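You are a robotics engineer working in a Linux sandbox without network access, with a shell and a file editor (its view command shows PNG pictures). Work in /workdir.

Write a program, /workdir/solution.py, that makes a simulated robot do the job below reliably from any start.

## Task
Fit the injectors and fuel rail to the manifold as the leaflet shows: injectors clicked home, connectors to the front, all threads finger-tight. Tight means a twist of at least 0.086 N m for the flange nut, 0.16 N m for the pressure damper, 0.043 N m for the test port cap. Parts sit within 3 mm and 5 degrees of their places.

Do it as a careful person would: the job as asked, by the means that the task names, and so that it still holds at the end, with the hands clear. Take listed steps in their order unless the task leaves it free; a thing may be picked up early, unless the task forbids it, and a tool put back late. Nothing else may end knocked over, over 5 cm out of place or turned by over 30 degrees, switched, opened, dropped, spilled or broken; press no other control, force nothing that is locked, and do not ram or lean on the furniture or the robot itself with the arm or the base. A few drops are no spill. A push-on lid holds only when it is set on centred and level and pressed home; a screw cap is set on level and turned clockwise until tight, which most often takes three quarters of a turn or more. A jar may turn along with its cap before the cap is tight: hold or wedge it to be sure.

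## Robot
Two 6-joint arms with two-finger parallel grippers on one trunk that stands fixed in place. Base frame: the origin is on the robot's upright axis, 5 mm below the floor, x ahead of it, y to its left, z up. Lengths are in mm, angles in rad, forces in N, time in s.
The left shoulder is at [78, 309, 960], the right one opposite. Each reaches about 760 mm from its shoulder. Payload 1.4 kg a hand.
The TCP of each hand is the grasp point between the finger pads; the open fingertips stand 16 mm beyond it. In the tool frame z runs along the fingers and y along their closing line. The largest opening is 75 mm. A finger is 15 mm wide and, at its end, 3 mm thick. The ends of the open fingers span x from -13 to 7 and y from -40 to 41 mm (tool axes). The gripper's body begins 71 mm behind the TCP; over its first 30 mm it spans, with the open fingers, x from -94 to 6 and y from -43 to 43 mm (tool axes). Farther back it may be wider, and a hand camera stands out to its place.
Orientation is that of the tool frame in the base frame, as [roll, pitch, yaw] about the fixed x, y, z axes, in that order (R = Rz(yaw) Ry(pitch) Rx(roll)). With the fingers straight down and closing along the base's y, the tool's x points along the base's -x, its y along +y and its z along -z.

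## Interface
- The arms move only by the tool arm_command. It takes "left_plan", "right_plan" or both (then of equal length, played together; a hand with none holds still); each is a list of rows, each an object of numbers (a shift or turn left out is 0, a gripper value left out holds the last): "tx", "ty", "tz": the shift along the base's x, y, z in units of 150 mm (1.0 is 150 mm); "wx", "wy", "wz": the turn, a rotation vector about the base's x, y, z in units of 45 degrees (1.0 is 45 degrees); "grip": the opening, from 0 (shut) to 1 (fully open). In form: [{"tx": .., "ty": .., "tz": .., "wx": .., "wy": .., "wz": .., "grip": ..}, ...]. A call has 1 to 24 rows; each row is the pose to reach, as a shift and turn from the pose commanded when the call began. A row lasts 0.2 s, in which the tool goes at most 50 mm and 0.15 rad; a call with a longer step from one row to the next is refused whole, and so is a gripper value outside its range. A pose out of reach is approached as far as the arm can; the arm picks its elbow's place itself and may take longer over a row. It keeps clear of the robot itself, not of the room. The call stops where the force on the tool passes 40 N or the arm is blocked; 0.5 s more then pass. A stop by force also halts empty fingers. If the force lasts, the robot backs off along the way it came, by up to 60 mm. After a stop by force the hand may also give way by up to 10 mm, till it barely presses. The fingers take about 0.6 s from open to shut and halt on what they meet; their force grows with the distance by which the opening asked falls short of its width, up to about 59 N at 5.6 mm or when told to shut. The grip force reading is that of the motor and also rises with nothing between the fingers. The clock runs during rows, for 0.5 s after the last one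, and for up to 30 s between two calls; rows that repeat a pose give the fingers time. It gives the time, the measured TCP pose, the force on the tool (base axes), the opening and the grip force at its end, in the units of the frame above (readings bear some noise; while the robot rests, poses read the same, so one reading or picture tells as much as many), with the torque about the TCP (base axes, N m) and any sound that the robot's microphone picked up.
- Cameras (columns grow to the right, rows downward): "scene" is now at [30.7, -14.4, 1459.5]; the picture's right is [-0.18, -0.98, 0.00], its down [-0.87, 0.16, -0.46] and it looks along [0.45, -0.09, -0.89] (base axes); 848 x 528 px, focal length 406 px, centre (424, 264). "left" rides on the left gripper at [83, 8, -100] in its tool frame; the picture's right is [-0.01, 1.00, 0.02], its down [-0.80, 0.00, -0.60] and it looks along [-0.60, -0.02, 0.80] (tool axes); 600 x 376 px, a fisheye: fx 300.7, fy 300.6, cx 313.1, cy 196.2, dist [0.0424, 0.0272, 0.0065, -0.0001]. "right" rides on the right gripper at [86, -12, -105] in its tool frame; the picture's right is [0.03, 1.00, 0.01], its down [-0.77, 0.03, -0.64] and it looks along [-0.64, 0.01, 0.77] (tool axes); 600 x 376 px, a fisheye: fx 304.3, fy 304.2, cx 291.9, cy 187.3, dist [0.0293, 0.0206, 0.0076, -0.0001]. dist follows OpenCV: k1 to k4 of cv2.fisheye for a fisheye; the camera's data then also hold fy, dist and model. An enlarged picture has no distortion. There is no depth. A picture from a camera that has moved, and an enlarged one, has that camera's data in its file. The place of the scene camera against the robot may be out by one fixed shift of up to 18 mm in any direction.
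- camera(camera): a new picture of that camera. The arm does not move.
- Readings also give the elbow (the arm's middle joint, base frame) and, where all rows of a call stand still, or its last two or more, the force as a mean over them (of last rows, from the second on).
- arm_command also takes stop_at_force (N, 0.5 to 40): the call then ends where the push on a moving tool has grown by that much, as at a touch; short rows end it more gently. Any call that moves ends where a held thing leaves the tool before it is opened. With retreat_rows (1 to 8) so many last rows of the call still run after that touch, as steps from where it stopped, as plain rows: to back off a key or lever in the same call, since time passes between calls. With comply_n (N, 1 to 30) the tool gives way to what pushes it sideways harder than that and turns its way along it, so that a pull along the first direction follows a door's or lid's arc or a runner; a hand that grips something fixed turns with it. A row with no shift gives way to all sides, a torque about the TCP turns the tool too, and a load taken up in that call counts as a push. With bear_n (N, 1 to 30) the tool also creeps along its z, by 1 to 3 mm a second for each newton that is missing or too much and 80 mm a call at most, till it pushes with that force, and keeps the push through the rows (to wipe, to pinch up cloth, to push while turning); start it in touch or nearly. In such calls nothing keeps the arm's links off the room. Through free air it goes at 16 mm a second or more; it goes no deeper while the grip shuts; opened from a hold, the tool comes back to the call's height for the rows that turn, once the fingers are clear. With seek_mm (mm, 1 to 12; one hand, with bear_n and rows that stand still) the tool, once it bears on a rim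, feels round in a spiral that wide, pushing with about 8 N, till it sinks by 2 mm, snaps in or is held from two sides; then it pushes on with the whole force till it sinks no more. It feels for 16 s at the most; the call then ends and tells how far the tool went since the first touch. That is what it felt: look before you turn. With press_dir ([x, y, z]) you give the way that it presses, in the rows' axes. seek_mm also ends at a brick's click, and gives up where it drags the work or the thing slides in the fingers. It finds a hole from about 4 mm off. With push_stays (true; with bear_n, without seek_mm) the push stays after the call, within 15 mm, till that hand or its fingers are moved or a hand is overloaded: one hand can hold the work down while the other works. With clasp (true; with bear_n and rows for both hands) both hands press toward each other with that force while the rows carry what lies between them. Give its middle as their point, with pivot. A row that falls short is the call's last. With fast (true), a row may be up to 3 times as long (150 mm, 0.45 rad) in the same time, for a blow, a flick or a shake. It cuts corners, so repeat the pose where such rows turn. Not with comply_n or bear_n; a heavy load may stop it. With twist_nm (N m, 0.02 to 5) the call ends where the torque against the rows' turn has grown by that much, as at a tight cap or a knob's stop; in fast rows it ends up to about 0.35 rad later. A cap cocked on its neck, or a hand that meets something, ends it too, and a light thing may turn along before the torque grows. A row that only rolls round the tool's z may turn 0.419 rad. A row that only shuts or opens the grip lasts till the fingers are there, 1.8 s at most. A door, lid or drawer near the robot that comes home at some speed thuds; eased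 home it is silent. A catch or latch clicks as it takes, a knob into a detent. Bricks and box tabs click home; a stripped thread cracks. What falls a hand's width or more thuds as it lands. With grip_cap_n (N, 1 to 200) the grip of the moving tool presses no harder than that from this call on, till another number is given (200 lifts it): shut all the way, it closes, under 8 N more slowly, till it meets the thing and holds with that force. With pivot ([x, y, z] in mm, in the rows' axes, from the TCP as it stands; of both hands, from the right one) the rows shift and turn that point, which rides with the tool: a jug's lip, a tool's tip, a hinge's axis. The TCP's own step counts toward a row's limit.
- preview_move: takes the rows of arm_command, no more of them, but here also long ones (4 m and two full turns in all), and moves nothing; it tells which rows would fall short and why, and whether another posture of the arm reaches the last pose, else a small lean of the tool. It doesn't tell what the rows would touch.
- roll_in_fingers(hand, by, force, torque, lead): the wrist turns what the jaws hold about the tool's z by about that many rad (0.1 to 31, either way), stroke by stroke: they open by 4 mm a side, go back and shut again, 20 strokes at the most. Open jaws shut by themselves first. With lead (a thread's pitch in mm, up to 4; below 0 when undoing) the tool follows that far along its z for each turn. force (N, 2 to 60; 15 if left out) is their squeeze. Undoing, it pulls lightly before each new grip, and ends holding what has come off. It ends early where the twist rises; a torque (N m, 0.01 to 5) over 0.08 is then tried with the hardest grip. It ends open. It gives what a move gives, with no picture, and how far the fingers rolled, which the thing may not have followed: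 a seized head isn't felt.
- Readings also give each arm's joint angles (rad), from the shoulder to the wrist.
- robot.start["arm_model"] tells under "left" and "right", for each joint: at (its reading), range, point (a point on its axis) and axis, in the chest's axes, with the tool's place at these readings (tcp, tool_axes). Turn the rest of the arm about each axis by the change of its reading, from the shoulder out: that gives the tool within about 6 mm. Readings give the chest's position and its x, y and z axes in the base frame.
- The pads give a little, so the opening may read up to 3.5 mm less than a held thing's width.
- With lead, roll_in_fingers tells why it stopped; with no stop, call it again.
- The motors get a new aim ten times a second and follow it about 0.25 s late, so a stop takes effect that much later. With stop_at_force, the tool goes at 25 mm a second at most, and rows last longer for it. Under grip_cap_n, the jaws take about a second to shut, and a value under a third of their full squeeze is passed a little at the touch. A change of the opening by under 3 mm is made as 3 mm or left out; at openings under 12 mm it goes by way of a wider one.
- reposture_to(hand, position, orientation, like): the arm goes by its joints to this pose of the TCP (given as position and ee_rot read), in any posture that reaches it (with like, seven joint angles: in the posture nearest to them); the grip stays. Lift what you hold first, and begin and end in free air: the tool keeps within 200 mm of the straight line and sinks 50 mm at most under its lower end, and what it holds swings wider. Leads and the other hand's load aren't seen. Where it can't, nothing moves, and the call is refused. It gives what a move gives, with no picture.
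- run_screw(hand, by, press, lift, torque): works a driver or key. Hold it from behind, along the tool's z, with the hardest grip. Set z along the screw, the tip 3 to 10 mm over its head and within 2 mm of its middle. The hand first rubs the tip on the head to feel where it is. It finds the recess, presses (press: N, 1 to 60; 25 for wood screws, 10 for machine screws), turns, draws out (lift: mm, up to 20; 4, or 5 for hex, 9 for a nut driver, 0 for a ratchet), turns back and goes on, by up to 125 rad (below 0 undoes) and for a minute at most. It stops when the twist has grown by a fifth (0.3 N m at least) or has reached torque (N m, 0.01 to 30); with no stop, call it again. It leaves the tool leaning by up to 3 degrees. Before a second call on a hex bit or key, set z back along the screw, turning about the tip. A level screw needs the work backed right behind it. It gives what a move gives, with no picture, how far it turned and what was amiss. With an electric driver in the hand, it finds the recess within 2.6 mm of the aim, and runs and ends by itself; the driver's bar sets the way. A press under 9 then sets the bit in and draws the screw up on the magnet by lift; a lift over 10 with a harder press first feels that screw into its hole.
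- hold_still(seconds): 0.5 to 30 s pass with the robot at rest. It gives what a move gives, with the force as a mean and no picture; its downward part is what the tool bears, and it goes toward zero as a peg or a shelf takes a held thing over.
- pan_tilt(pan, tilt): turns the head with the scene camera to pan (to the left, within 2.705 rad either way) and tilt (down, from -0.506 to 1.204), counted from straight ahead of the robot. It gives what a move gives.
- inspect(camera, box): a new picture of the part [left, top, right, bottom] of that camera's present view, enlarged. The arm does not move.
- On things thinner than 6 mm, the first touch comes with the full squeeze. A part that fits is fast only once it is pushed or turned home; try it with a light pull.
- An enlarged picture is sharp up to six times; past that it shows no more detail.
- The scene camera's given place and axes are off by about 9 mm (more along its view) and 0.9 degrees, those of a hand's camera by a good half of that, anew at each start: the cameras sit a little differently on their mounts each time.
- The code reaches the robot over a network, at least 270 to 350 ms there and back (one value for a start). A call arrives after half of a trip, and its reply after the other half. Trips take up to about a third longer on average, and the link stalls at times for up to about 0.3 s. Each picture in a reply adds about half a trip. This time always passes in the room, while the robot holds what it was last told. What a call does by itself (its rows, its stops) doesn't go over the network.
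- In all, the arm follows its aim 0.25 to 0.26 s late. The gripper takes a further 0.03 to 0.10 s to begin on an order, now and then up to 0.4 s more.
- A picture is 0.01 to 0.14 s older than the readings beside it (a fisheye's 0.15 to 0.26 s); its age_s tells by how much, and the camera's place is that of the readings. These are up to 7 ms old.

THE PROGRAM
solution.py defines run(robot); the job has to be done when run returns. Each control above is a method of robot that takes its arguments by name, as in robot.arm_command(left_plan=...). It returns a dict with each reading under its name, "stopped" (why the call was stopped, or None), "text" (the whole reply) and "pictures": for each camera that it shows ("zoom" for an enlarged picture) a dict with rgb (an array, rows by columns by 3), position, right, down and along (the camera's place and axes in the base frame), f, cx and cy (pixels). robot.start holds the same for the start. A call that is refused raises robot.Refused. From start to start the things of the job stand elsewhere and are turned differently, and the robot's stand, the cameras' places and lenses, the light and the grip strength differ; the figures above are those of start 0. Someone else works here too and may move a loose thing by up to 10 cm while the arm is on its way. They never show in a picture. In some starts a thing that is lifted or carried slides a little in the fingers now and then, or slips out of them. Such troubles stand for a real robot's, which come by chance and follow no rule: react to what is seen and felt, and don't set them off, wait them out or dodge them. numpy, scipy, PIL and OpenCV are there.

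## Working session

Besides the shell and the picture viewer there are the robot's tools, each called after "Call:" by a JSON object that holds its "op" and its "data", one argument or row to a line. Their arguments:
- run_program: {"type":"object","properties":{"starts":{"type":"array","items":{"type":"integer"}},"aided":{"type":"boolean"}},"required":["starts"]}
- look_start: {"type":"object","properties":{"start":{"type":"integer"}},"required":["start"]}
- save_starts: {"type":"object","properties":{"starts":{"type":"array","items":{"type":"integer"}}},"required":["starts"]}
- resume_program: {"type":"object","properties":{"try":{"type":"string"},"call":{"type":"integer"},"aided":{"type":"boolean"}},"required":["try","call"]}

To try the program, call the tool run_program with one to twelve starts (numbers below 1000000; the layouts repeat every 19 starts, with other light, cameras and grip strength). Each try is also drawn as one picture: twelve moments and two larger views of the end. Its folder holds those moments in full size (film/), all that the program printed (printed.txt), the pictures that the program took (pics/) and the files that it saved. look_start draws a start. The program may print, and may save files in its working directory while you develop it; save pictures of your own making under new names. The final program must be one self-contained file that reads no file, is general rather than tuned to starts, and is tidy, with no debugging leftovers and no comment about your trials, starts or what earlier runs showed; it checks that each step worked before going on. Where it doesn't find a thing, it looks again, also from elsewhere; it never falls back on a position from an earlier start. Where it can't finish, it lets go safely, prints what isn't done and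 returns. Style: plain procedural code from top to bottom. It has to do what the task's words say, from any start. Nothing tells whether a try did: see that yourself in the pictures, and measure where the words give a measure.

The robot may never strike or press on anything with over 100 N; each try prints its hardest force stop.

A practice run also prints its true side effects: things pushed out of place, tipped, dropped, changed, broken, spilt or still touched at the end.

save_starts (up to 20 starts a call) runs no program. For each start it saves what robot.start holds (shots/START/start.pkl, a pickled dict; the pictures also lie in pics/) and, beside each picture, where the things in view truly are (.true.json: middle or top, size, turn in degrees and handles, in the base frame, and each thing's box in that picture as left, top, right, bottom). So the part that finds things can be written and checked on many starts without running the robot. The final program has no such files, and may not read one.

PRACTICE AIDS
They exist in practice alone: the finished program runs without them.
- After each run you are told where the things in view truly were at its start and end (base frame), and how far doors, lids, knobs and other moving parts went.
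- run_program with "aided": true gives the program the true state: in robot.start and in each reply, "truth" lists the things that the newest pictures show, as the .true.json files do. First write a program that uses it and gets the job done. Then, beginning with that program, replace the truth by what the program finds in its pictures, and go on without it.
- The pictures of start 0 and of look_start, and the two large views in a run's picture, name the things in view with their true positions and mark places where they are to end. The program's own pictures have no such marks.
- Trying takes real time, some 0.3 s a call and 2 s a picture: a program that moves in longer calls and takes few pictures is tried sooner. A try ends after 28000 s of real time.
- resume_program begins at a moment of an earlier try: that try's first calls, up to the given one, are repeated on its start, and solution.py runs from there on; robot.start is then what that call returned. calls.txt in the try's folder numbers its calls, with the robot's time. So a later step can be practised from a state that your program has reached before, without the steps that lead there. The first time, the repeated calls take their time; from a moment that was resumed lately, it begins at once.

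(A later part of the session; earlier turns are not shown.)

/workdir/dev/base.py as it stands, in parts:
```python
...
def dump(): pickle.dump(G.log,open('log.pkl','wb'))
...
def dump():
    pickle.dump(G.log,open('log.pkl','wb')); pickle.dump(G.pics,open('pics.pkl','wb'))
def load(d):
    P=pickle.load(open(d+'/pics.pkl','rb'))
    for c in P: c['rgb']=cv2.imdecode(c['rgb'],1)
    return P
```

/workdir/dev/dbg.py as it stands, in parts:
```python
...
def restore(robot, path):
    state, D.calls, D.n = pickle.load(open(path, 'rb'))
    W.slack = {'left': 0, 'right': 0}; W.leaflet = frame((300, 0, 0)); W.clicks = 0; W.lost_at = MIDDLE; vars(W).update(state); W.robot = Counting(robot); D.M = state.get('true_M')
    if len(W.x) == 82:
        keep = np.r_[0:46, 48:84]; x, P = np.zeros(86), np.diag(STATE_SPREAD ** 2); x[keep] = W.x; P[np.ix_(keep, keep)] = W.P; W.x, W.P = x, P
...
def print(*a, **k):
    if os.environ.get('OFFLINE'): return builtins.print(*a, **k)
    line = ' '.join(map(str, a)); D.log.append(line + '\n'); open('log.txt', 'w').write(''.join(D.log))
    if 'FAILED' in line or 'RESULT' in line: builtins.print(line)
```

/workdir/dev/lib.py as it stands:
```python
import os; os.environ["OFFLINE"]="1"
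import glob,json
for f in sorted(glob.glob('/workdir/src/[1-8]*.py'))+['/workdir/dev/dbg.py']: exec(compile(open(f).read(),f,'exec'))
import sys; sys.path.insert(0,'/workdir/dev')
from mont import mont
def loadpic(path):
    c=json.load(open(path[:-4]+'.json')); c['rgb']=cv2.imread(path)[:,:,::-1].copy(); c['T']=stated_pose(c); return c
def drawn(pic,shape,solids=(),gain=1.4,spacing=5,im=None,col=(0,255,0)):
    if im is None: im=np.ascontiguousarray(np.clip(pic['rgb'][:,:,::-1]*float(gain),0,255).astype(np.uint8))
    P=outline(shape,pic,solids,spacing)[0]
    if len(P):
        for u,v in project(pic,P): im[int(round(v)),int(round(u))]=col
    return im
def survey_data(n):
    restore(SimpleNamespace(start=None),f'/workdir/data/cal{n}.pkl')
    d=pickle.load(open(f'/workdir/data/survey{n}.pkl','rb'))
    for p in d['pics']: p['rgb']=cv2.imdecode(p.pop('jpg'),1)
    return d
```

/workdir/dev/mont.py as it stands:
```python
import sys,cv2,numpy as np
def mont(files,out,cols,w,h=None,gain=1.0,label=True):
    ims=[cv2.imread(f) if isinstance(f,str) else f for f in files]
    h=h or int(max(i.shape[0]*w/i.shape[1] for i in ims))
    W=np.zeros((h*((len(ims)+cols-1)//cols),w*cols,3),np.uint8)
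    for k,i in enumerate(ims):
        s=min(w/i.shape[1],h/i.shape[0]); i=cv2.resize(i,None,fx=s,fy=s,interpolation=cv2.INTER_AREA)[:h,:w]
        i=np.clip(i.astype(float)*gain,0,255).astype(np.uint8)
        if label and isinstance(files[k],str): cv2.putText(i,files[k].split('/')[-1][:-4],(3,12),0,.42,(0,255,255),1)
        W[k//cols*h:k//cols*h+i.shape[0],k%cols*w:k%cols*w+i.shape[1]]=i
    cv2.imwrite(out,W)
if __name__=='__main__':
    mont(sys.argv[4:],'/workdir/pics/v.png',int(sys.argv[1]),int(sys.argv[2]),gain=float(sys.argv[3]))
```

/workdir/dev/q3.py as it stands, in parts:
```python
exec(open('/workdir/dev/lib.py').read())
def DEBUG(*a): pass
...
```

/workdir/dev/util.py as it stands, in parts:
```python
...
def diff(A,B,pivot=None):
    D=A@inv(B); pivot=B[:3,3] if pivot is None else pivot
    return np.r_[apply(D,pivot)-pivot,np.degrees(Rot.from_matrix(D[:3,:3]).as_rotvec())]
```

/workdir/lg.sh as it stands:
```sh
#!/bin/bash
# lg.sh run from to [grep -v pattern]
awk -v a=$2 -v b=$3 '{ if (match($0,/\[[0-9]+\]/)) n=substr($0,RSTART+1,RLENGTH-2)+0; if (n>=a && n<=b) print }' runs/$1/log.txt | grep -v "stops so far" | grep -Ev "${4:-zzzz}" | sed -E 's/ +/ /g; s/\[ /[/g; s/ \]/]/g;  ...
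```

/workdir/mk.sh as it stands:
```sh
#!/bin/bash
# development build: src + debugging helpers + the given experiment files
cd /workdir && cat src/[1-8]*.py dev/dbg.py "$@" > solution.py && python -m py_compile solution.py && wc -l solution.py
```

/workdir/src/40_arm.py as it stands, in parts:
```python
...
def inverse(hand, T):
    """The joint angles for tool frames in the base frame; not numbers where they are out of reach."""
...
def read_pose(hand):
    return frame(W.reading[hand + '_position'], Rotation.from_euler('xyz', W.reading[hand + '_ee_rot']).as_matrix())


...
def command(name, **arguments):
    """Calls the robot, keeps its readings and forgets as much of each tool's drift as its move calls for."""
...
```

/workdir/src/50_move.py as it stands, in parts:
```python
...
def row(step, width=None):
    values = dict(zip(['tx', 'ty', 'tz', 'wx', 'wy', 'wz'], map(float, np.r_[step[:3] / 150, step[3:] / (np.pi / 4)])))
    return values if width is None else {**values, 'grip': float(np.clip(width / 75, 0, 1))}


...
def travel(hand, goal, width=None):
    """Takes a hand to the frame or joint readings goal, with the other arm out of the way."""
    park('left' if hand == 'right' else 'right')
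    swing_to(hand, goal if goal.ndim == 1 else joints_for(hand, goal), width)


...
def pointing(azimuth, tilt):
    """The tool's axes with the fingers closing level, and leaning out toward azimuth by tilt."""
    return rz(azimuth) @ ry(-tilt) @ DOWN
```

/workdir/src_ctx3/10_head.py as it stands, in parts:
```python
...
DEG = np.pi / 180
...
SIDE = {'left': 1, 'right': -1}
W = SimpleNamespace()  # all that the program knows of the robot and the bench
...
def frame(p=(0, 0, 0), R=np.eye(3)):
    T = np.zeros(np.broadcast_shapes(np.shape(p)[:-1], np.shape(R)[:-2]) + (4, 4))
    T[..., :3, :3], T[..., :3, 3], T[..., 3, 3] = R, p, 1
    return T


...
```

View /workdir/pics/v.png

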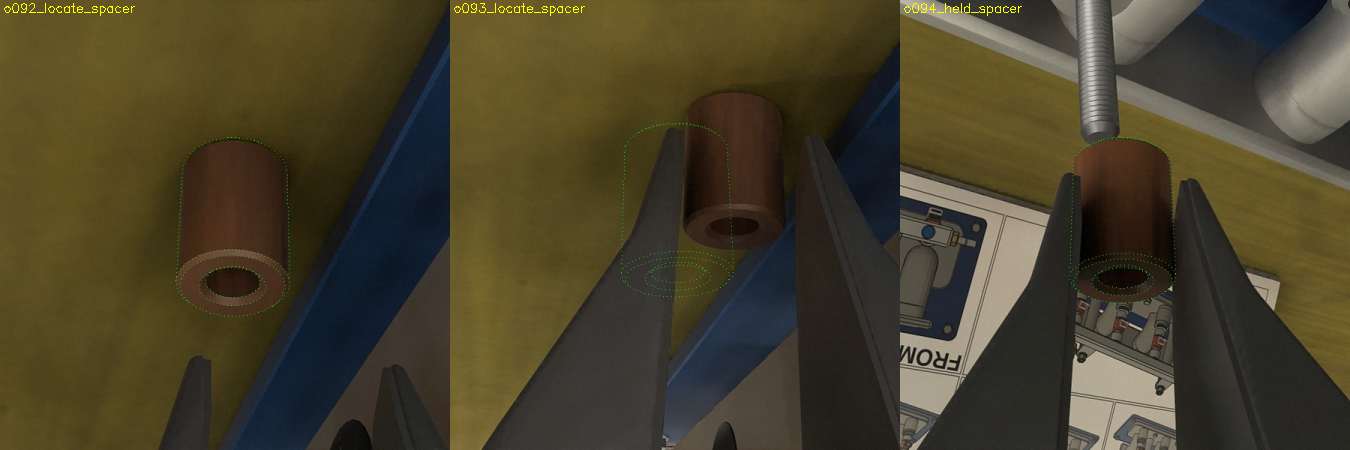

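```bash
cd /workdir && ./lg.sh 035_start3 60 560 "held|hover|locate|bear 1 |shut|^Trouble|CHECKPOINT" | sed -E 's/pad \[[^]]*\] F/F/; s/stopped: stopped in//; s/ yaw [-0-9.]+//g' | cut -c1-150 | grep -v "^\[6.\] [sirncd]"
```

```text
 [82] identify nut o11 score=0.3 q=0.3 share=1.0 [168.6 247.9 -0.1] axis [0. 0. 1.]
 [85] identify nut o12 score=0.5 q=0.5 share=1.0 [151.9 264.1 -0.] axis [0. -0. 1.]
[85] bench [453.6 56.1 737.0] 4.2 sd [4.9 3.7 3.0] true [464.7 51.8 734.] 4.0
[85] left off [0.3 0.4 -0.2 3.9 2.5 -2.0] slope [0.0 0.1 -0.0 -0.0 -0.0 0.0] sag [0. 0.3 0.5 1.9 5.4 1.8] mount [0.7 -2.9 4.7 -0.3 -0.1 0.2] foot [3.0
[85] right off [-0.0 0.2 -0.4 3.2 -1.5 -1.4] slope [0.2 0.0 -0.0 -0.0 0.0 -0.0] sag [0. 0.6 1.1 3.0 1.9 2.] mount [-0.0 -2.7 2.4 0.2 -0.1 0.2] foot [4
[85] HANDS ['left', 'right']
[85] seal [0.0 -265.7 0.0] 0 TRUE [0.7 -265.5] foot 0
[85] seal [150.0 191.5 0.0] 0 TRUE [151.0 192.0] foot 0
[85] seal [-34.9 -340.9 0.0] 0 TRUE [-34.6 -341.2] foot 0
[85] seal [-18.0 365.0 0.0] 0 TRUE [-18.3 365.3] foot 0
[85] injector [-49.4 245.9 5.0] 0 TRUE [-53.2 252.4] foot 5
[85] injector [-3.4 245.6 5.0] 0 TRUE [-6.1 253.1] foot 5
[85] injector [42.3 245.5 5.0] 0 TRUE [37.9 252.1] foot 5
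[85] injector [88.1 245.4 5.0] 0 TRUE [85.0 252.8] foot 5
[85] spacer [164.6 -107.9 0.0] 0 TRUE [166.0 -108.7] foot 0
[85] spacer [-29.6 -239.4 0.0] 0 TRUE [-29.5 -239.3] foot 0
[85] rail [-106.0 -10.0 5.0] 0 TRUE [-86.6 5.2] foot 5
[85] nut [123.3 357.0 0.0] 0 TRUE [124.4 357.3] foot 0
[85] nut [151.9 264.1 -0.] 0 TRUE [151.9 263.1] foot 0
[85] cap [-144.9 -167.2 0.0] 0 TRUE [-144.7 -167.1] foot 0
[85] damper [-137.3 -318.8 -0.1] 0 TRUE [-137.3 -319.0] foot 0
[85] PLAN seal [-18.0 365.0 0.0] -> [0. 132. 47.4] left cost 0.3 width 33 tilts 0 0 az -250 70 final real 118
 [88] learn q=0.0 n=0 |x|=0.0 [0. 0. 0. 0. 0. 0.] sd [1.1 1.1 0.9] REJECTED
 [88] learn q=0.0 n=0 |x|=0.0 [0. 0. 0. 0. 0. 0.] sd [3.2 3.2 3.1] REJECTED
[107] bear 8 {} F [-1.2 3. 9.4] w 18.2 g 15.7 part [0.2 131.4 48.8] axis [0.3 0.1]
[112] CHECK seal [0.1 131.5 50.8] tilt [-0.7 3.0] TRUE [-0.5 131.5] foot 50
[116] bear 12 {} F [-2.2 2.4 12.5] w 14.4 g 0.1
[121] CHECK seal [-0.1 131.7 50.4] tilt [-0.6 0.0] TRUE [-0.5 131.5] foot 50
[125] bear 12 {} F [0.4 1.9 11.4] w 14.4 g 0.4
[130] CHECK seal [-0.3 131.4 48.4] tilt [0.1 -0.3] TRUE [-0.5 131.5] foot 48
[130] PLAN seal [150.0 191.5 0.0] -> [0. 44. 47.4] left cost 0.5 width 33 tilts 16 16 az -10 -20 final real 170
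[163] bear 8 {} F [-0.7 0.0 8.1] w 18.2 g 15.4 part [0.0 44.9 50.1] axis [0.0 -0.0]
[164] text: the left tool went since the first touch: [-0.2, -0.2, -1.0]
[164] bear 9 {'seek_mm': 3} F [-1.5 0.6 7.7] w 18.6 g 15.6 part [0.8 45.7 49.2] axis [-0.7 0.0]
[169] CHECK seal [1.2 45.1 50.4] tilt [-10.5 -4.9] TRUE [0.3 44.2] foot 47
[175] bear 12 {} F [-0.9 -0.6 11.8] w 14.4 g 0.0
[180] CHECK seal [0.9 44.8 50.3] tilt [-9.8 -2.9] TRUE [-0.6 44.3] foot 47
[185] bear 12 {} F [-1. 0.0 15.1] w 14.4 g 0.6
[190] CHECK seal [0.6 44.7 50.3] tilt [-8.9 -2.8] TRUE [-0.6 44.3] foot 48
[190] TROUBLE the seal does not sit right ['fit_part:1508']
[190] PLAN seal [0.6 44.7 50.3] -> [0. 44. 47.4] left cost 0.4 width 33 tilts 5 8 az -129 -20 final real 248
[215] bear 8 {} F [-0.5 0.0 9.] w 18.6 g 15.9 part [-0.6 44.2 48.7] axis [0.1 -0.2]
[220] CHECK seal [-0.2 44.2 49.1] tilt [0.3 0.0] TRUE [-0.7 43.3] foot 49
[225] bear 12 {} F [1.9 -0.9 13.] w 14.4 g 0.2
[230] CHECK seal [-0.0 44.1 48.4] tilt [-1.7 -0.1] TRUE [-0.7 43.3] foot 48
[230] PLAN seal [-34.9 -340.9 0.0] -> [0. -44. 47.4] right cost 0.4 width 33 tilts 8 8 az -10 -220 final real 299
[269] bear 8 {} F [-4.6 -2.0 8.8] w 18.2 g 15.3 part [0.6 -45.8 48.1] axis [-0.2 0.6]
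[274] CHECK seal [0.8 -44.6 51.6] tilt [-1.9 0.1] TRUE [0.1 -43.9] foot 50
[280] bear 12 {} F [-0.9 3.4 12.7] w 14.4 g 0.1
[285] CHECK seal [1.0 -44.7 51.2] tilt [-5.5 4.6] TRUE [0.1 -43.9] foot 49
[290] bear 12 {} F [-1.4 2.7 12.] w 14.4 g 0.4
[295] CHECK seal [0.9 -44.8 50.9] tilt [-6.4 5.0] TRUE [0.1 -43.9] foot 48
[295] TROUBLE the seal does not sit right ['fit_part:1508']
[295] PLAN seal [0.9 -44.8 50.9] -> [0. -44. 47.4] right cost 0.4 width 33 tilts 9 16 az -241 40 final real 374
[314] bear 8 {} F [1.1 -0.0 10.1] w 18.6 g 16.2 part [-0.1 -43.8 47.7] axis [-0.0 -0.6]
[319] CHECK seal [1.2 -43.5 50.3] tilt [-11.6 -4.1] TRUE [0.1 -43.9] foot 47
[325] bear 12 {} F [-2.8 -1.7 10.8] w 14.4 g 0.0
[330] CHECK seal [0.0 -43.7 49.5] tilt [-5.0 -6.9] TRUE [-0.8 -43.9] foot 48
[336] bear 12 {} F [-4.3 -2.7 11.1] w 14.4 g 0.0
[341] CHECK seal [-0.4 -44.2 48.1] tilt [0.0 0.] TRUE [0.1 -43.9] foot 48
[341] PLAN seal [0.0 -265.7 0.0] -> [0. -132. 47.4] right cost 0.3 width 33 tilts 0 0 az 70 -240 final real 423
[366] bear 8 {} F [-2.9 0.2 8.7] w 18.6 g 15.8 part [0.7 -133.3 48.9] axis [-0.4 0.1]
[371] CHECK seal [0.9 -133.3 50.5] tilt [-7.5 8.5] TRUE [0.0 -132.1] foot 48
[376] bear 12 {} F [-2.2 1.7 12.8] w 14.4 g 0.1
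[381] CHECK seal [0.7 -133.3 50.5] tilt [-6.2 9.0] TRUE [0.0 -132.1] foot 48
[385] bear 12 {} F [-1.5 2.5 13.6] w 14.4 g 0.1
[390] CHECK seal [0.8 -133.1 50.2] tilt [-6.6 8.7] TRUE [0.0 -132.1] foot 48
[390] TROUBLE the seal does not sit right ['fit_part:1508']
[390] PLAN seal [0.8 -133.1 50.2] -> [0. -132. 47.4] right cost 0.3 width 33 tilts 3 8 az -241 -240 final real 482
[421] bear 8 {} F [-3.8 -1.8 7.3] w 18.6 g 15.9 part [1.6 -132.7 49.8] axis [-0.6 0.1]
[422] text: the right tool went since the first touch: [0.1, 0.2, -1.6]
[422] bear 9 {'seek_mm': 3} F [-2.9 -1.2 7.8] w 18.2 g 16.4 part [1.3 -131.8 48.4] axis [0.2 0.3]
[427] CHECK seal [-1.4 -129.3 51.3] tilt [7.3 -14.4] TRUE [-0.8 -130.1] foot 47
[427] TROUBLE the seal does not sit right ['fit_part:1508']
[427] PLAN seal [-1.4 -129.3 51.3] -> [0. -132. 47.4] right cost 0.4 width 33 tilts 8 8 az -240 -70 final real 548
[450] bear 8 {} F [-1.0 -3.0 10.] w 18.2 g 16.1 part [-1.0 -129.1 49.1] axis [0.0 -0.5]
[455] CHECK seal [0.2 -131.4 50.8] tilt [-0.0 -0.5] TRUE [-0.9 -132.1] foot 51
[460] bear 12 {} F [-0.6 -3.2 11.7] w 14.4 g 0.0
[465] CHECK seal [0.3 -131.3 50.0] tilt [1.5 -4.3] TRUE [0.0 -132.1] foot 49
[469] bear 12 {} F [0.9 -2.2 13.3] w 14.4 g 0.2
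[474] CHECK seal [0.3 -131.2 49.5] tilt [2.3 -6.9] TRUE [0.0 -132.1] foot 48
[474] TROUBLE the seal does not sit right ['fit_part:1508']
[474] PLAN seal [0.3 -131.2 49.5] -> [0. -132. 47.4] right cost 0.3 width 33 tilts 2 8 az -240 -70 final real 597
[494] bear 8 {} F [3.0 -1.5 8.6] w 18.2 g 16.5 part [-1. -129.3 48.5] axis [-0.5 -1.1]
[499] CHECK seal [-0.4 -131.4 50.5] tilt [1.2 -2.1] TRUE [-0.9 -132.1] foot 50
[504] bear 12 {} F [-0.6 -2.3 11.5] w 14.4 g 0.2
[509] CHECK seal [-0. -130.8 50.0] tilt [2.4 -7.0] TRUE [-0.9 -132.1] foot 49
[515] bear 12 {} F [0.8 -2.4 11.9] w 14.4 g 0.0
[520] CHECK seal [0.0 -130.8 49.8] tilt [2.8 -8.1] TRUE [-0.9 -132.1] foot 48
[520] TROUBLE the seal does not sit right ['fit_part:1508']
[520] PLAN seal [0.0 -130.8 49.8] -> [0. -132. 47.4] right cost 0.3 width 33 tilts 1 8 az -70 -240 final real 647
[543] bear 8 {} F [2.1 1.0 9.2] w 18.2 g 16.3 part [0.1 -131.8 49.6] axis [-0.0 0.2]
[544] text: the right tool went since the first touch: [0.5, -0.6, -3.3]
[544] bear 9 {'seek_mm': 3} F [-4.5 -1.5 8.6] w 18.2 g 16.0 part [0.4 -132.7 46.2] axis [0.8 0.7]
[549] CHECK seal [0.3 -132.5 48.5] tilt [0.3 0.1] TRUE [0.0 -132.1] foot 48
[549] PLAN injector [-3.4 245.6 5.0] -> [0. 132. 40.3] left cost 0.0 width 27 tilts 0 0 az 84 -100 final real 707
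```

```bash
cd /workdir && grep -n "o0\?[0-9][0-9] " runs/035_start3/log.txt | grep -E "\[(10[0-9]|11[0-9]|12[0-9]|130|16[0-9]|180)\]" | cut -c1-60; python dev/mont.py 4 380 1.5 $(ls runs/035_start3/o01[4-9]* runs/035_start3/o02[0-1]* | head -8)
```

```text
42:  [102] held seal o16 q=0.34/0.35 n=589 [-0.06  0.14 -0.0
44:  [106] held seal o17 q=0.33/0.35 n=582 [-0.42 -0.92 -0.3
48:  [112] locate seal o18 q=0.58 n=546 [ 0.1  -0.43  1.13 -
51:  [121] locate seal o19 q=0.56 n=540 [-0.22  0.21 -0.42  
54:  [130] locate seal o20 q=0.55 n=474 [-0.22 -0.31 -2.05  
67:  [162] held seal o26 q=0.30/0.30 n=556 [-0.42  0.26 -0.2
73:  [169] locate seal o27 q=0.68 n=500 [  1.24   1.19   0.4
76:  [180] locate seal o28 q=0.64 n=492 [-0.27 -0.36 -0.06 -
```

View /workdir/pics/v.png

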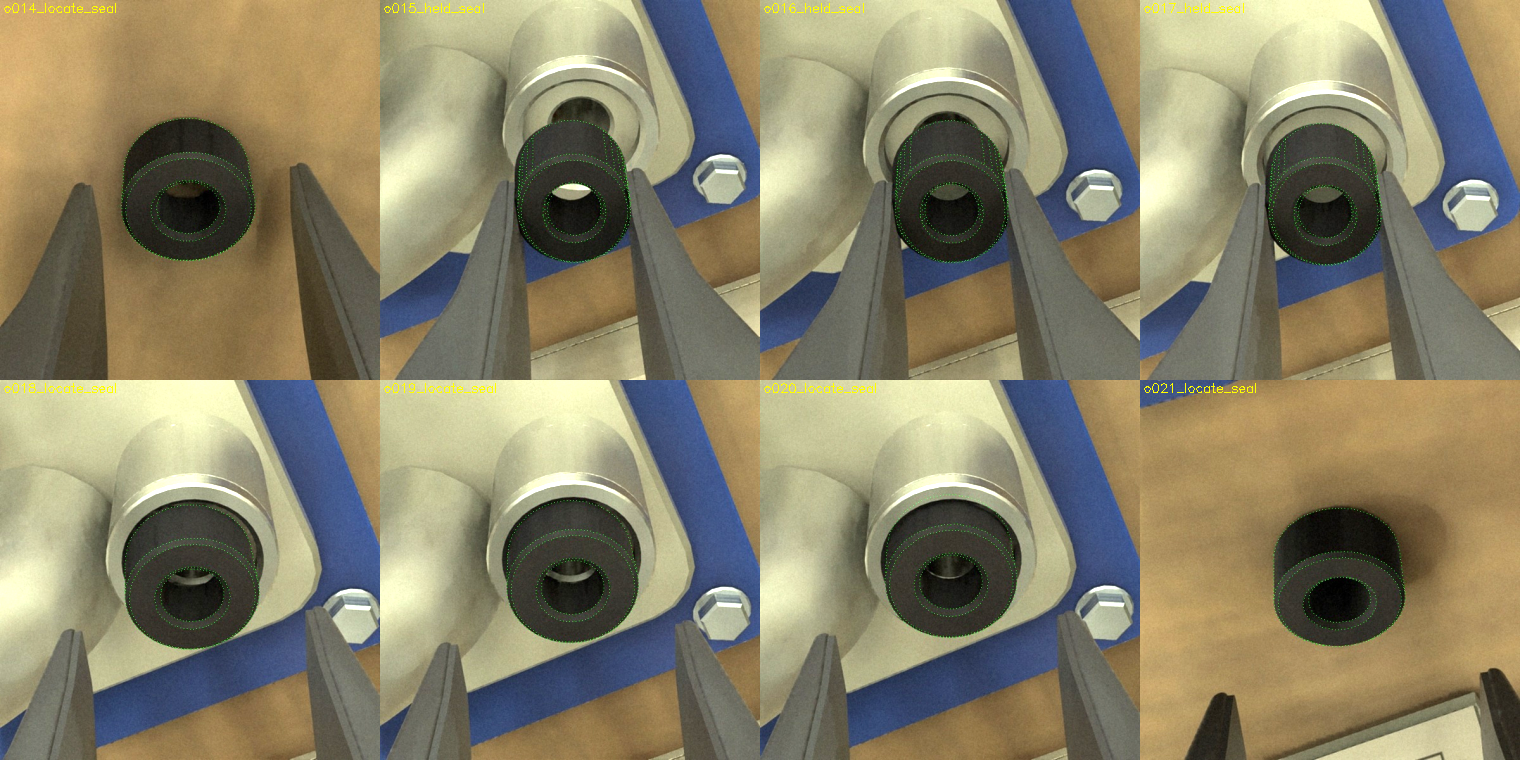

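```bash
cd /workdir && ./lg.sh 035_start3 800 1190 "locate|bear 1 |^Trouble|CHECKPOINT|stroke [0-9]|learn" | sed -E 's/pad \[[^]]*\] F/F/; s/stopped: stopped in//; s/ n=[0-9]+//' | awk '/held|hover/{buf=prev"\n"$0; prev=$0; n++; next} {if(n){print buf " (" n/2 " rounds)"; n=0} print}' | cut -c1-150 | head -90
```

```text
[812] shut F [4.3 0.8 2.2] w 12.2 g 39.4
[836] hover err [0.7 -0.0 0.3 -0.1 -0.4 0.]
[837]  row 5 (left hand): the held thing left the tool (5.5 rounds)
[837] bear 4 {} F [-3.1 1.1 -0.5] w 0.0 g 1.1 part [34.4 88.6 144.6] axis [0.8 -0.1]
[838] text: the left tool went since the first touch: [0.2, -0.1, -0.1]
[838] bear 4 {'seek_mm': 2} F [1.1 -0.1 6.] w 0.0 g 1.0 part [34.6 86.3 142.7] axis [1.0 0.6]
[839] first stroke F [2.2 -2.8 7.2] w 0.0 g 0.8 part [36.9 91.1 142.8] axis [-0. 0.1]
[840] bear -3 {} F [-0.9 -0.0 -0.8] w 0.0 g 1.2 part [39.5 92.4 148.2] axis [-0.4 -0.2]
[840] TROUBLE the nut is not between the fingers ['fit_part:1499', 'bring:1461', 'set_down:1410', 'start_thread:1391', 'check_grip:1323', 'lose:1294']
 [843] identify nut o145 score=0.3 q=0.3 share=0.5 [154.0 111.3 -0.0] axis [-0. -0. 1.]
 [844] identify nut o146 score=0.3 q=0.3 share=0.4 [152.3 112.9 -0.1] axis [0. -0. 1.]
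 [861] identify nut o147 score=0.3 q=0.3 share=1.0 [155.1 235.7 8.9] axis [-0.8 0.4 -0.2]
 [871] identify nut o148 score=0.4 q=0.4 share=1.0 [-82.6 244.5 9.3] axis [0.0 -0.9 -0.3]
 [874] identify nut o149 score=0.3 q=0.3 share=1.0 [-80.9 228.2 9.4] axis [0. 0.9 -0.3]
 [891] identify nut o150 score=0.3 q=0.3 share=0.7 [230.3 217.1 10.5] axis [-0. 0. -1.]
 [895] identify nut o151 score=0.3 q=0.3 share=1.0 [-79.7 238.1 0.0] axis [0. 0. 1.]
 [911] identify nut o152 score=0.3 q=0.3 share=1.0 [234.7 -25.4 10.6] axis [-0. -0. -1.]
[919] PLAN nut [151.9 264.1 -0.] -> [38. 88. 134.6] left cost 0.7 width 27 tilts 16 16 az -8 40 final real 1254
[928] shut F [0.5 -1.0 0.6] w 12.2 g 40.2
 [961] held nut o160 q=0.60/0.6 [-1.4 -0.0 -2.7 0.0 -0.8 0.3] w 12.2 
[961] hover err [-2.1 -2.3 -2.0 -1.1 0.8 0.0] (6 rounds)
[962] bear 4 {} F [-3.5 2.2 -0.3] w 12.2 g 40.2 part [23.4 73.9 142.3] axis [3.8 2.3]
[963] first stroke F [-2.4 -0.8 5.6] w 12.2 g 40.6 part [26.4 110.8 133.2] axis [1.9 -5.0]
[964] bear -3 {} F [-2.2 0.7 -1.3] w 12.2 g 39.7 part [32.7 109.8 139.7] axis [0.6 -5.0]
 [981] held nut o163 q=0.57/0.5 [0.2 -0.0 -0. 0.1 1.0 0.2] w 12.2 
[981] hover err [5.0 11.2 1.2 3.2 -1.4 0.0] (3 rounds)
[983]  row 1 (left hand): the arm was blocked
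 [997] held nut o166 q=0.65/0.6 [0.2 -0.0 -0.0 0.1 0.7 0.4] w 12.2 
[997] hover err [8.2 9.5 1.7 2.5 -2.4 0.0] (3 rounds)
[998] bear 4 {} F [-17.6 -18.9 4.2] w 12.2 g 39.6 part [30.3 78.1 147.2] axis [2.2 2.6]
[997] hover err [8.2 9.5 1.7 2.5 -2.4 0.0]
[999]  row 5 (left hand): it sank and bears again, or is held from two sides (0.5 rounds)
[999] bear 4 {'seek_mm': 2} F [-1.2 -1.1 2.7] w 12.2 g 39.7 part [26.7 73.5 139.1] axis [-6.0 -14.8]
[1000] first stroke F [-1.9 0.9 5.3] w 12.2 g 40.0 part [31.9 100.4 140.5] axis [-9.1 14.7]
[1001] bear -3 {} F [-1.2 1. -1.4] w 12.2 g 39.8 part [35.2 101.9 149.3] axis [-9.6 14.4]
 [1035] held nut o172 q=0.65/0.6 [-0.0 -0.1 0.0 -0.0 -1.5 0.0] w 12.2 
[1035] hover err [-1.2 0.6 -1.6 -0.4 1.4 0.] (6 rounds)
[1036] bear 4 {} F [-4.4 -0.9 6.1] w 12.2 g 39.7 part [42.0 94.4 154.5] axis [-1.6 -2.5]
[1037] bear 4 {'seek_mm': 2} F [-5.3 1.9 1.6] w 12.2 g 39.6 part [42.0 93.6 154.8] axis [-1.7 -6.4]
[1038] first stroke F [0.2 -0.5 4.6] w 12.2 g 39.8 part [44.3 83.4 151.8] axis [-5.0 4.0]
[1039] bear -3 {} F [2.0 -1.0 0.5] w 12.2 g 39.7 part [45.3 82.5 158.8] axis [-5.2 4.1]
[1044] TROUBLE the nut does not go into its place ['fit_part:1499', 'bring:1461', 'set_down:1413']
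 [1053] held nut o174 q=0.62/0.6 [0.0 -0.0 -0.0 0.0 0.0 0.1] w 12.2 
[1053] hover err [0.0 -0.3 0.6 0.0 -0.0 0.] (2 rounds)
[1054] bear 5 {} F [-2.1 0.6 9.3] w 12.2 g 40.4 part [-104.1 119.8 -1.1] axis [-0.0 0.1]
[1058] CHECK nut [-105.3 118.9 1.3] tilt [-0.0 -0.0] yaw 109.4 TRUE [-105.7 118.8] foot 0 yaw -40
 [1060] identify nut o176 score=0.3 q=0.3 share=1.0 [-81.8 244.3 8.9] axis [0.0 -0.9 -0.3]
 [1061] identify nut o177 score=0.3 q=0.3 share=0.5 [147.7 111.2 9.0] axis [0.9 0.0 -0.3]
 [1062] identify nut o178 score=0.3 q=0.4 share=0.5 [158.2 113.3 9.0] axis [-0.8 -0.4 -0.3]
 [1085] identify nut o179 score=0.3 q=0.4 share=1.0 [-69.7 221.6 8.7] axis [-0.9 0.0 -0.2]
 [1095] identify nut o180 score=0.3 q=0.3 share=1.0 [-74.6 241.6 8.5] axis [-0.9 0.0 -0.2]
[1134] PLAN nut [-105.3 118.9 1.3] -> [38. 88. 134.6] left cost 0.6 width 27 tilts 8 8 az 49 70 final real 1656
[1146] shut F [1.1 0.6 -0.1] w 12.2 g 41.6
 [1180] held nut o188 q=0.60/0.6 [-0.5 -0.0 -1.4 -0.3 -2.4 0.4] w 12.2 
[1180] hover err [-0.7 1.2 -2.3 -2.0 0.7 0.0] (6 rounds)
[1181] bear 4 {} F [-2.6 3.0 4.4] w 12.2 g 42.3 part [40.2 81.9 155.9] axis [-0.8 -2.0]
[1182] bear 4 {'seek_mm': 2} F [-4.6 1.4 2.7] w 12.2 g 41.0 part [40.5 82.9 155.7] axis [0.6 -0.0]
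[1182] TROUBLE a pose is out of reach ['fit_part:1499', 'bring:1461', 'set_down:1410', 'start_thread:1387', 'stroke:1402', 'joints_for:527']
```

```bash
cd /workdir && ./lg.sh 035_start3 803 837 ; python dev/mont.py 4 380 1.0 runs/035_start3/o14[0-4]* runs/035_start3/o15[5-6]* runs/035_start3/o160*
```

```text
 [808] locate nut o139 q=0.6 n=494 [0.9 -0.2 0.1 0.2 0.2 0.3] [125.7 356.0 0.8]
[812] shut pad [127.4 356.4 11.1] F [4.3 0.8 2.2] w 12.2 g 39.4
 [816] held nut o140 q=0.62/0.6 n=404 [-1.5 0.3 1.8 -0.3 -1.3 0.3] w 12.2 
[816] hover err [2.4 -2.1 -5.4 -1.3 -0.2 0.]
 [821] held nut o141 q=0.56/0.5 n=411 [-0.1 0.0 0.1 -0.0 -0.3 -0.1] w 12.2 
[821] hover err [-0.7 -0.8 -0.8 -0.3 0.1 -0.]
 [827] held nut o142 q=0.57/0.5 n=411 [-0.1 -0.0 0.2 0.1 0.2 0.3] w 12.2 
[827] hover err [2.5 -0.7 1.9 0.0 -0.4 0.]
 [833] held nut o143 q=0.55/0.5 n=409 [0.0 0.0 -0.1 -0. -0.0 -0.1] w 12.2 
[833] hover err [-1.1 0.6 -1.8 0.0 0.3 0.]
 [836] held nut o144 q=0.55/0.5 n=410 [-0.0 0. 0.1 -0.0 0.0 0.] w 12.2 
[836] hover err [0.7 -0.0 0.3 -0.1 -0.4 0.]
[837] stopped: stopped in row 5 (left hand): the held thing left the tool
[837] bear 4 {} pad [34.4 87.5 157.0] F [-3.1 1.1 -0.5] w 0.0 g 1.1 part [34.4 88.6 144.6] axis [0.8 -0.1]
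```

View /workdir/pics/v.png

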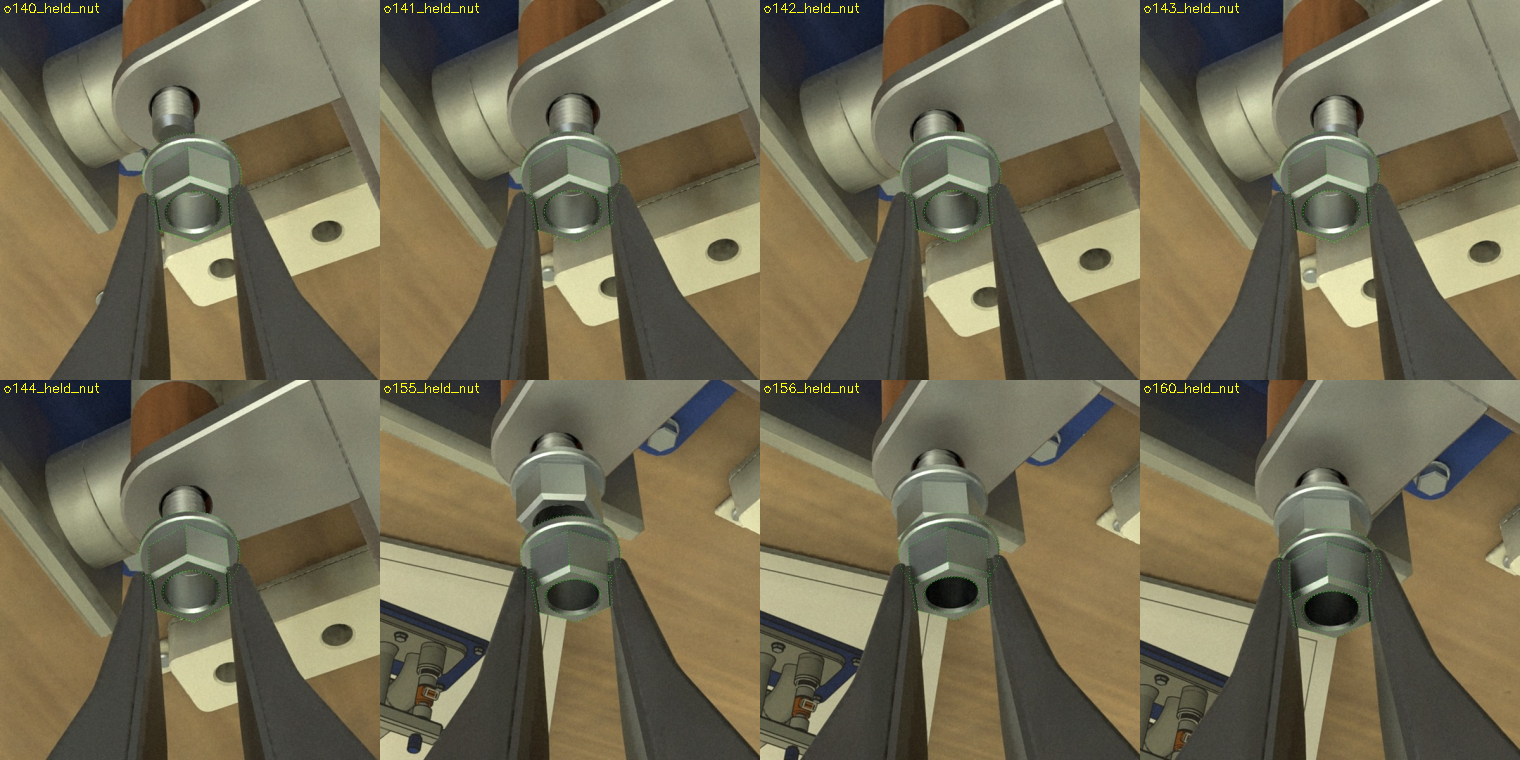

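```bash
cd /workdir && cat runs/018*/printed.txt | cut -c1-150 | head -30
cat > dev/x10.py <<'EOF'
def main(robot):
    restore(robot, '/workdir/runs/035_start3/ck_00.pkl')
    out = []
    for hand, T0 in (('left', frame((38, 88, 200), pointing(70 * DEG, 8 * DEG))), ('right', frame((0, -300, 60), pointing(0, 16 * DEG)))):
        travel(hand, T0, 30)
        rnd = np.random.default_rng(0); cmd = np.zeros(3); base = read_pose(hand)
        def note(tag): out.append((hand, tag, W.reading['time'], cmd.copy(), read_pose(hand), np.array(W.reading[hand + '_ft_force']), np.array(W.reading[hand + '_ft_torque'])))
        note('start')
        for k in range(14): command('hold_still', seconds=0.5); note('wait')
        for k in range(8):
            step = rnd.normal(size=3) * (1 if k < 4 else 8); cmd += step
            command('arm_command', **{hand + '_plan': [row(np.r_[step, 0, 0, 0])]}); note('step')
            for i in range(5): command('hold_still', seconds=0.5); note('wait')
        for k in range(4):
            command('arm_command', **{hand + '_plan': [row(np.zeros(6))]}); note('zero')
    pickle.dump(out, open('settle.pkl', 'wb'))
EOF
./mk.sh dev/x10.py
```

```text
[63] 1 [0.35 1.01 1.58 0.25 0.21 0.16] 13
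[84] 3 [0.58 0.58 1.8  0.3  0.22 0.17] 24
[105] 6 [0.62 0.72 1.65 0.3  0.22 0.22] 41
[127] 1 [0.48 0.95 1.08 0.26 0.21 0.18] 52
[148] 3 [0.68 0.81 1.15 0.25 0.22 0.19] 63
[169] 6 [0.64 0.88 1.13 0.3  0.23 0.2 ] 77
1749 solution.py
```

Call:
{"op": "resume_program", "data": {
  "try": "035_start3",
  "call": 85,
  "aided": true
}}

```text
start 3: the program ran to its end; ended at 356 s after 137 calls; force stops 0; side effects: none; picture: runs/036_start3/film.png
truly, at the start (base frame, mm): injector seal middle [484.0, -213.0, 740.0], turned 88.0 degrees; injector seal middle [602.0, 254.0, 740.0], turned -10.0 degrees; injector seal middle [421.0, 415.0, 740.0], turned -143.0 degrees; injector seal middle [454.0, -291.0, 740.0], turned -98.0 degrees; fuel rail middle [378.0, 51.0, 762.0], turned -86.0 degrees; rail spacer middle [638.0, -45.0, 746.0], turned -128.0 degrees; rail spacer middle [452.0, -189.0, 746.0], turned 179.0 degrees; orange injector middle [394.0, 300.0, 776.0], turned -156.0 degrees; orange injector middle [441.0, 304.0, 776.0], turned -168.0 degrees; orange injector middle [485.0, 306.0, 776.0], turned -150.0 degrees; orange injector middle [532.0, 310.0, 776.0], turned -164.0 degrees; flange nut middle [598.0, 325.0, 739.0], turned -94.0 degrees; flange nut middle [564.0, 417.0, 739.0], turned 171.0 degrees; pressure damper middle [350.0, -276.0, 753.0], turned 172.0 degrees; test port cap middle [332.0, -125.0, 742.0], turned 165.0 degrees
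truly, at the end (base frame, mm): injector seal middle [484.0, -213.0, 740.0], turned 88.0 degrees; injector seal middle [602.0, 254.0, 740.0], turned -10.0 degrees; injector seal middle [421.0, 415.0, 740.0], turned -143.0 degrees; injector seal middle [454.0, -291.0, 740.0], turned -98.0 degrees; fuel rail middle [378.0, 51.0, 762.0], turned -86.0 degrees; rail spacer middle [638.0, -45.0, 746.0], turned -128.0 degrees; rail spacer middle [452.0, -189.0, 746.0], turned 179.0 degrees; orange injector middle [394.0, 300.0, 776.0], turned -156.0 degrees; orange injector middle [441.0, 304.0, 776.0], turned -168.0 degrees; orange injector middle [485.0, 306.0, 776.0], turned -150.0 degrees; orange injector middle [532.0, 310.0, 776.0], turned -164.0 degrees; flange nut middle [598.0, 325.0, 739.0], turned -94.0 degrees; flange nut middle [564.0, 417.0, 739.0], turned 171.0 degrees; pressure damper middle [350.0, -276.0, 753.0], turned 172.0 degrees; test port cap middle [332.0, -125.0, 742.0], turned 165.0 degrees
[222] RESULT real 136 cpu 1 robot 355.9 troubles []
```

```bash
cd /workdir && cat > /tmp/a.py <<'EOF'
exec(open('/workdir/dev/lib.py').read())
out=pickle.load(open('runs/036_start3/settle.pkl','rb'))
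im=np.full((2*400,1400,3),255,np.uint8)
cols=[(0,0,255),(0,160,0),(255,0,0),(0,160,200),(200,0,200),(0,0,0)]
for j,hand in enumerate(SIDE):
    o=[e for e in out if e[0]==hand]; base=o[0][4]
    t=np.array([e[2] for e in o]); t-=t[0]
    qc=np.array([inverse(hand,frame(e[3])@base) for e in o]); q=np.array([inverse(hand,e[4]) for e in o])
    qc=(qc-qc[0])/DEG; q=(q-q[0])/DEG
    for k in range(4):
        y0=j*400+50+k*100; cv2.line(im,(0,y0),(1400,y0),(200,200,200))
        e=q[:,k]-qc[:,k]; e-=np.median(e)
        pts=np.c_[t/t[-1]*1390,y0-e*100].astype(np.int32); cv2.polylines(im,[pts],False,cols[k],1)
        for p,oo,d in zip(pts,o,np.r_[0,np.diff(qc[:,k])]):
            cv2.circle(im,tuple(map(int,p)),4 if oo[1]!='wait' else 1,cols[k],-1)
            if oo[1]=='step': cv2.putText(im,f'{d:+.2f}',(int(p[0])-10,y0-35),0,.45,(0,0,0))
    print(hand,t[-1])
cv2.imwrite('pics/v.png',im)
EOF
python /tmp/a.py
```

```text
left 84.79999999999998
right 84.79999999999995
```

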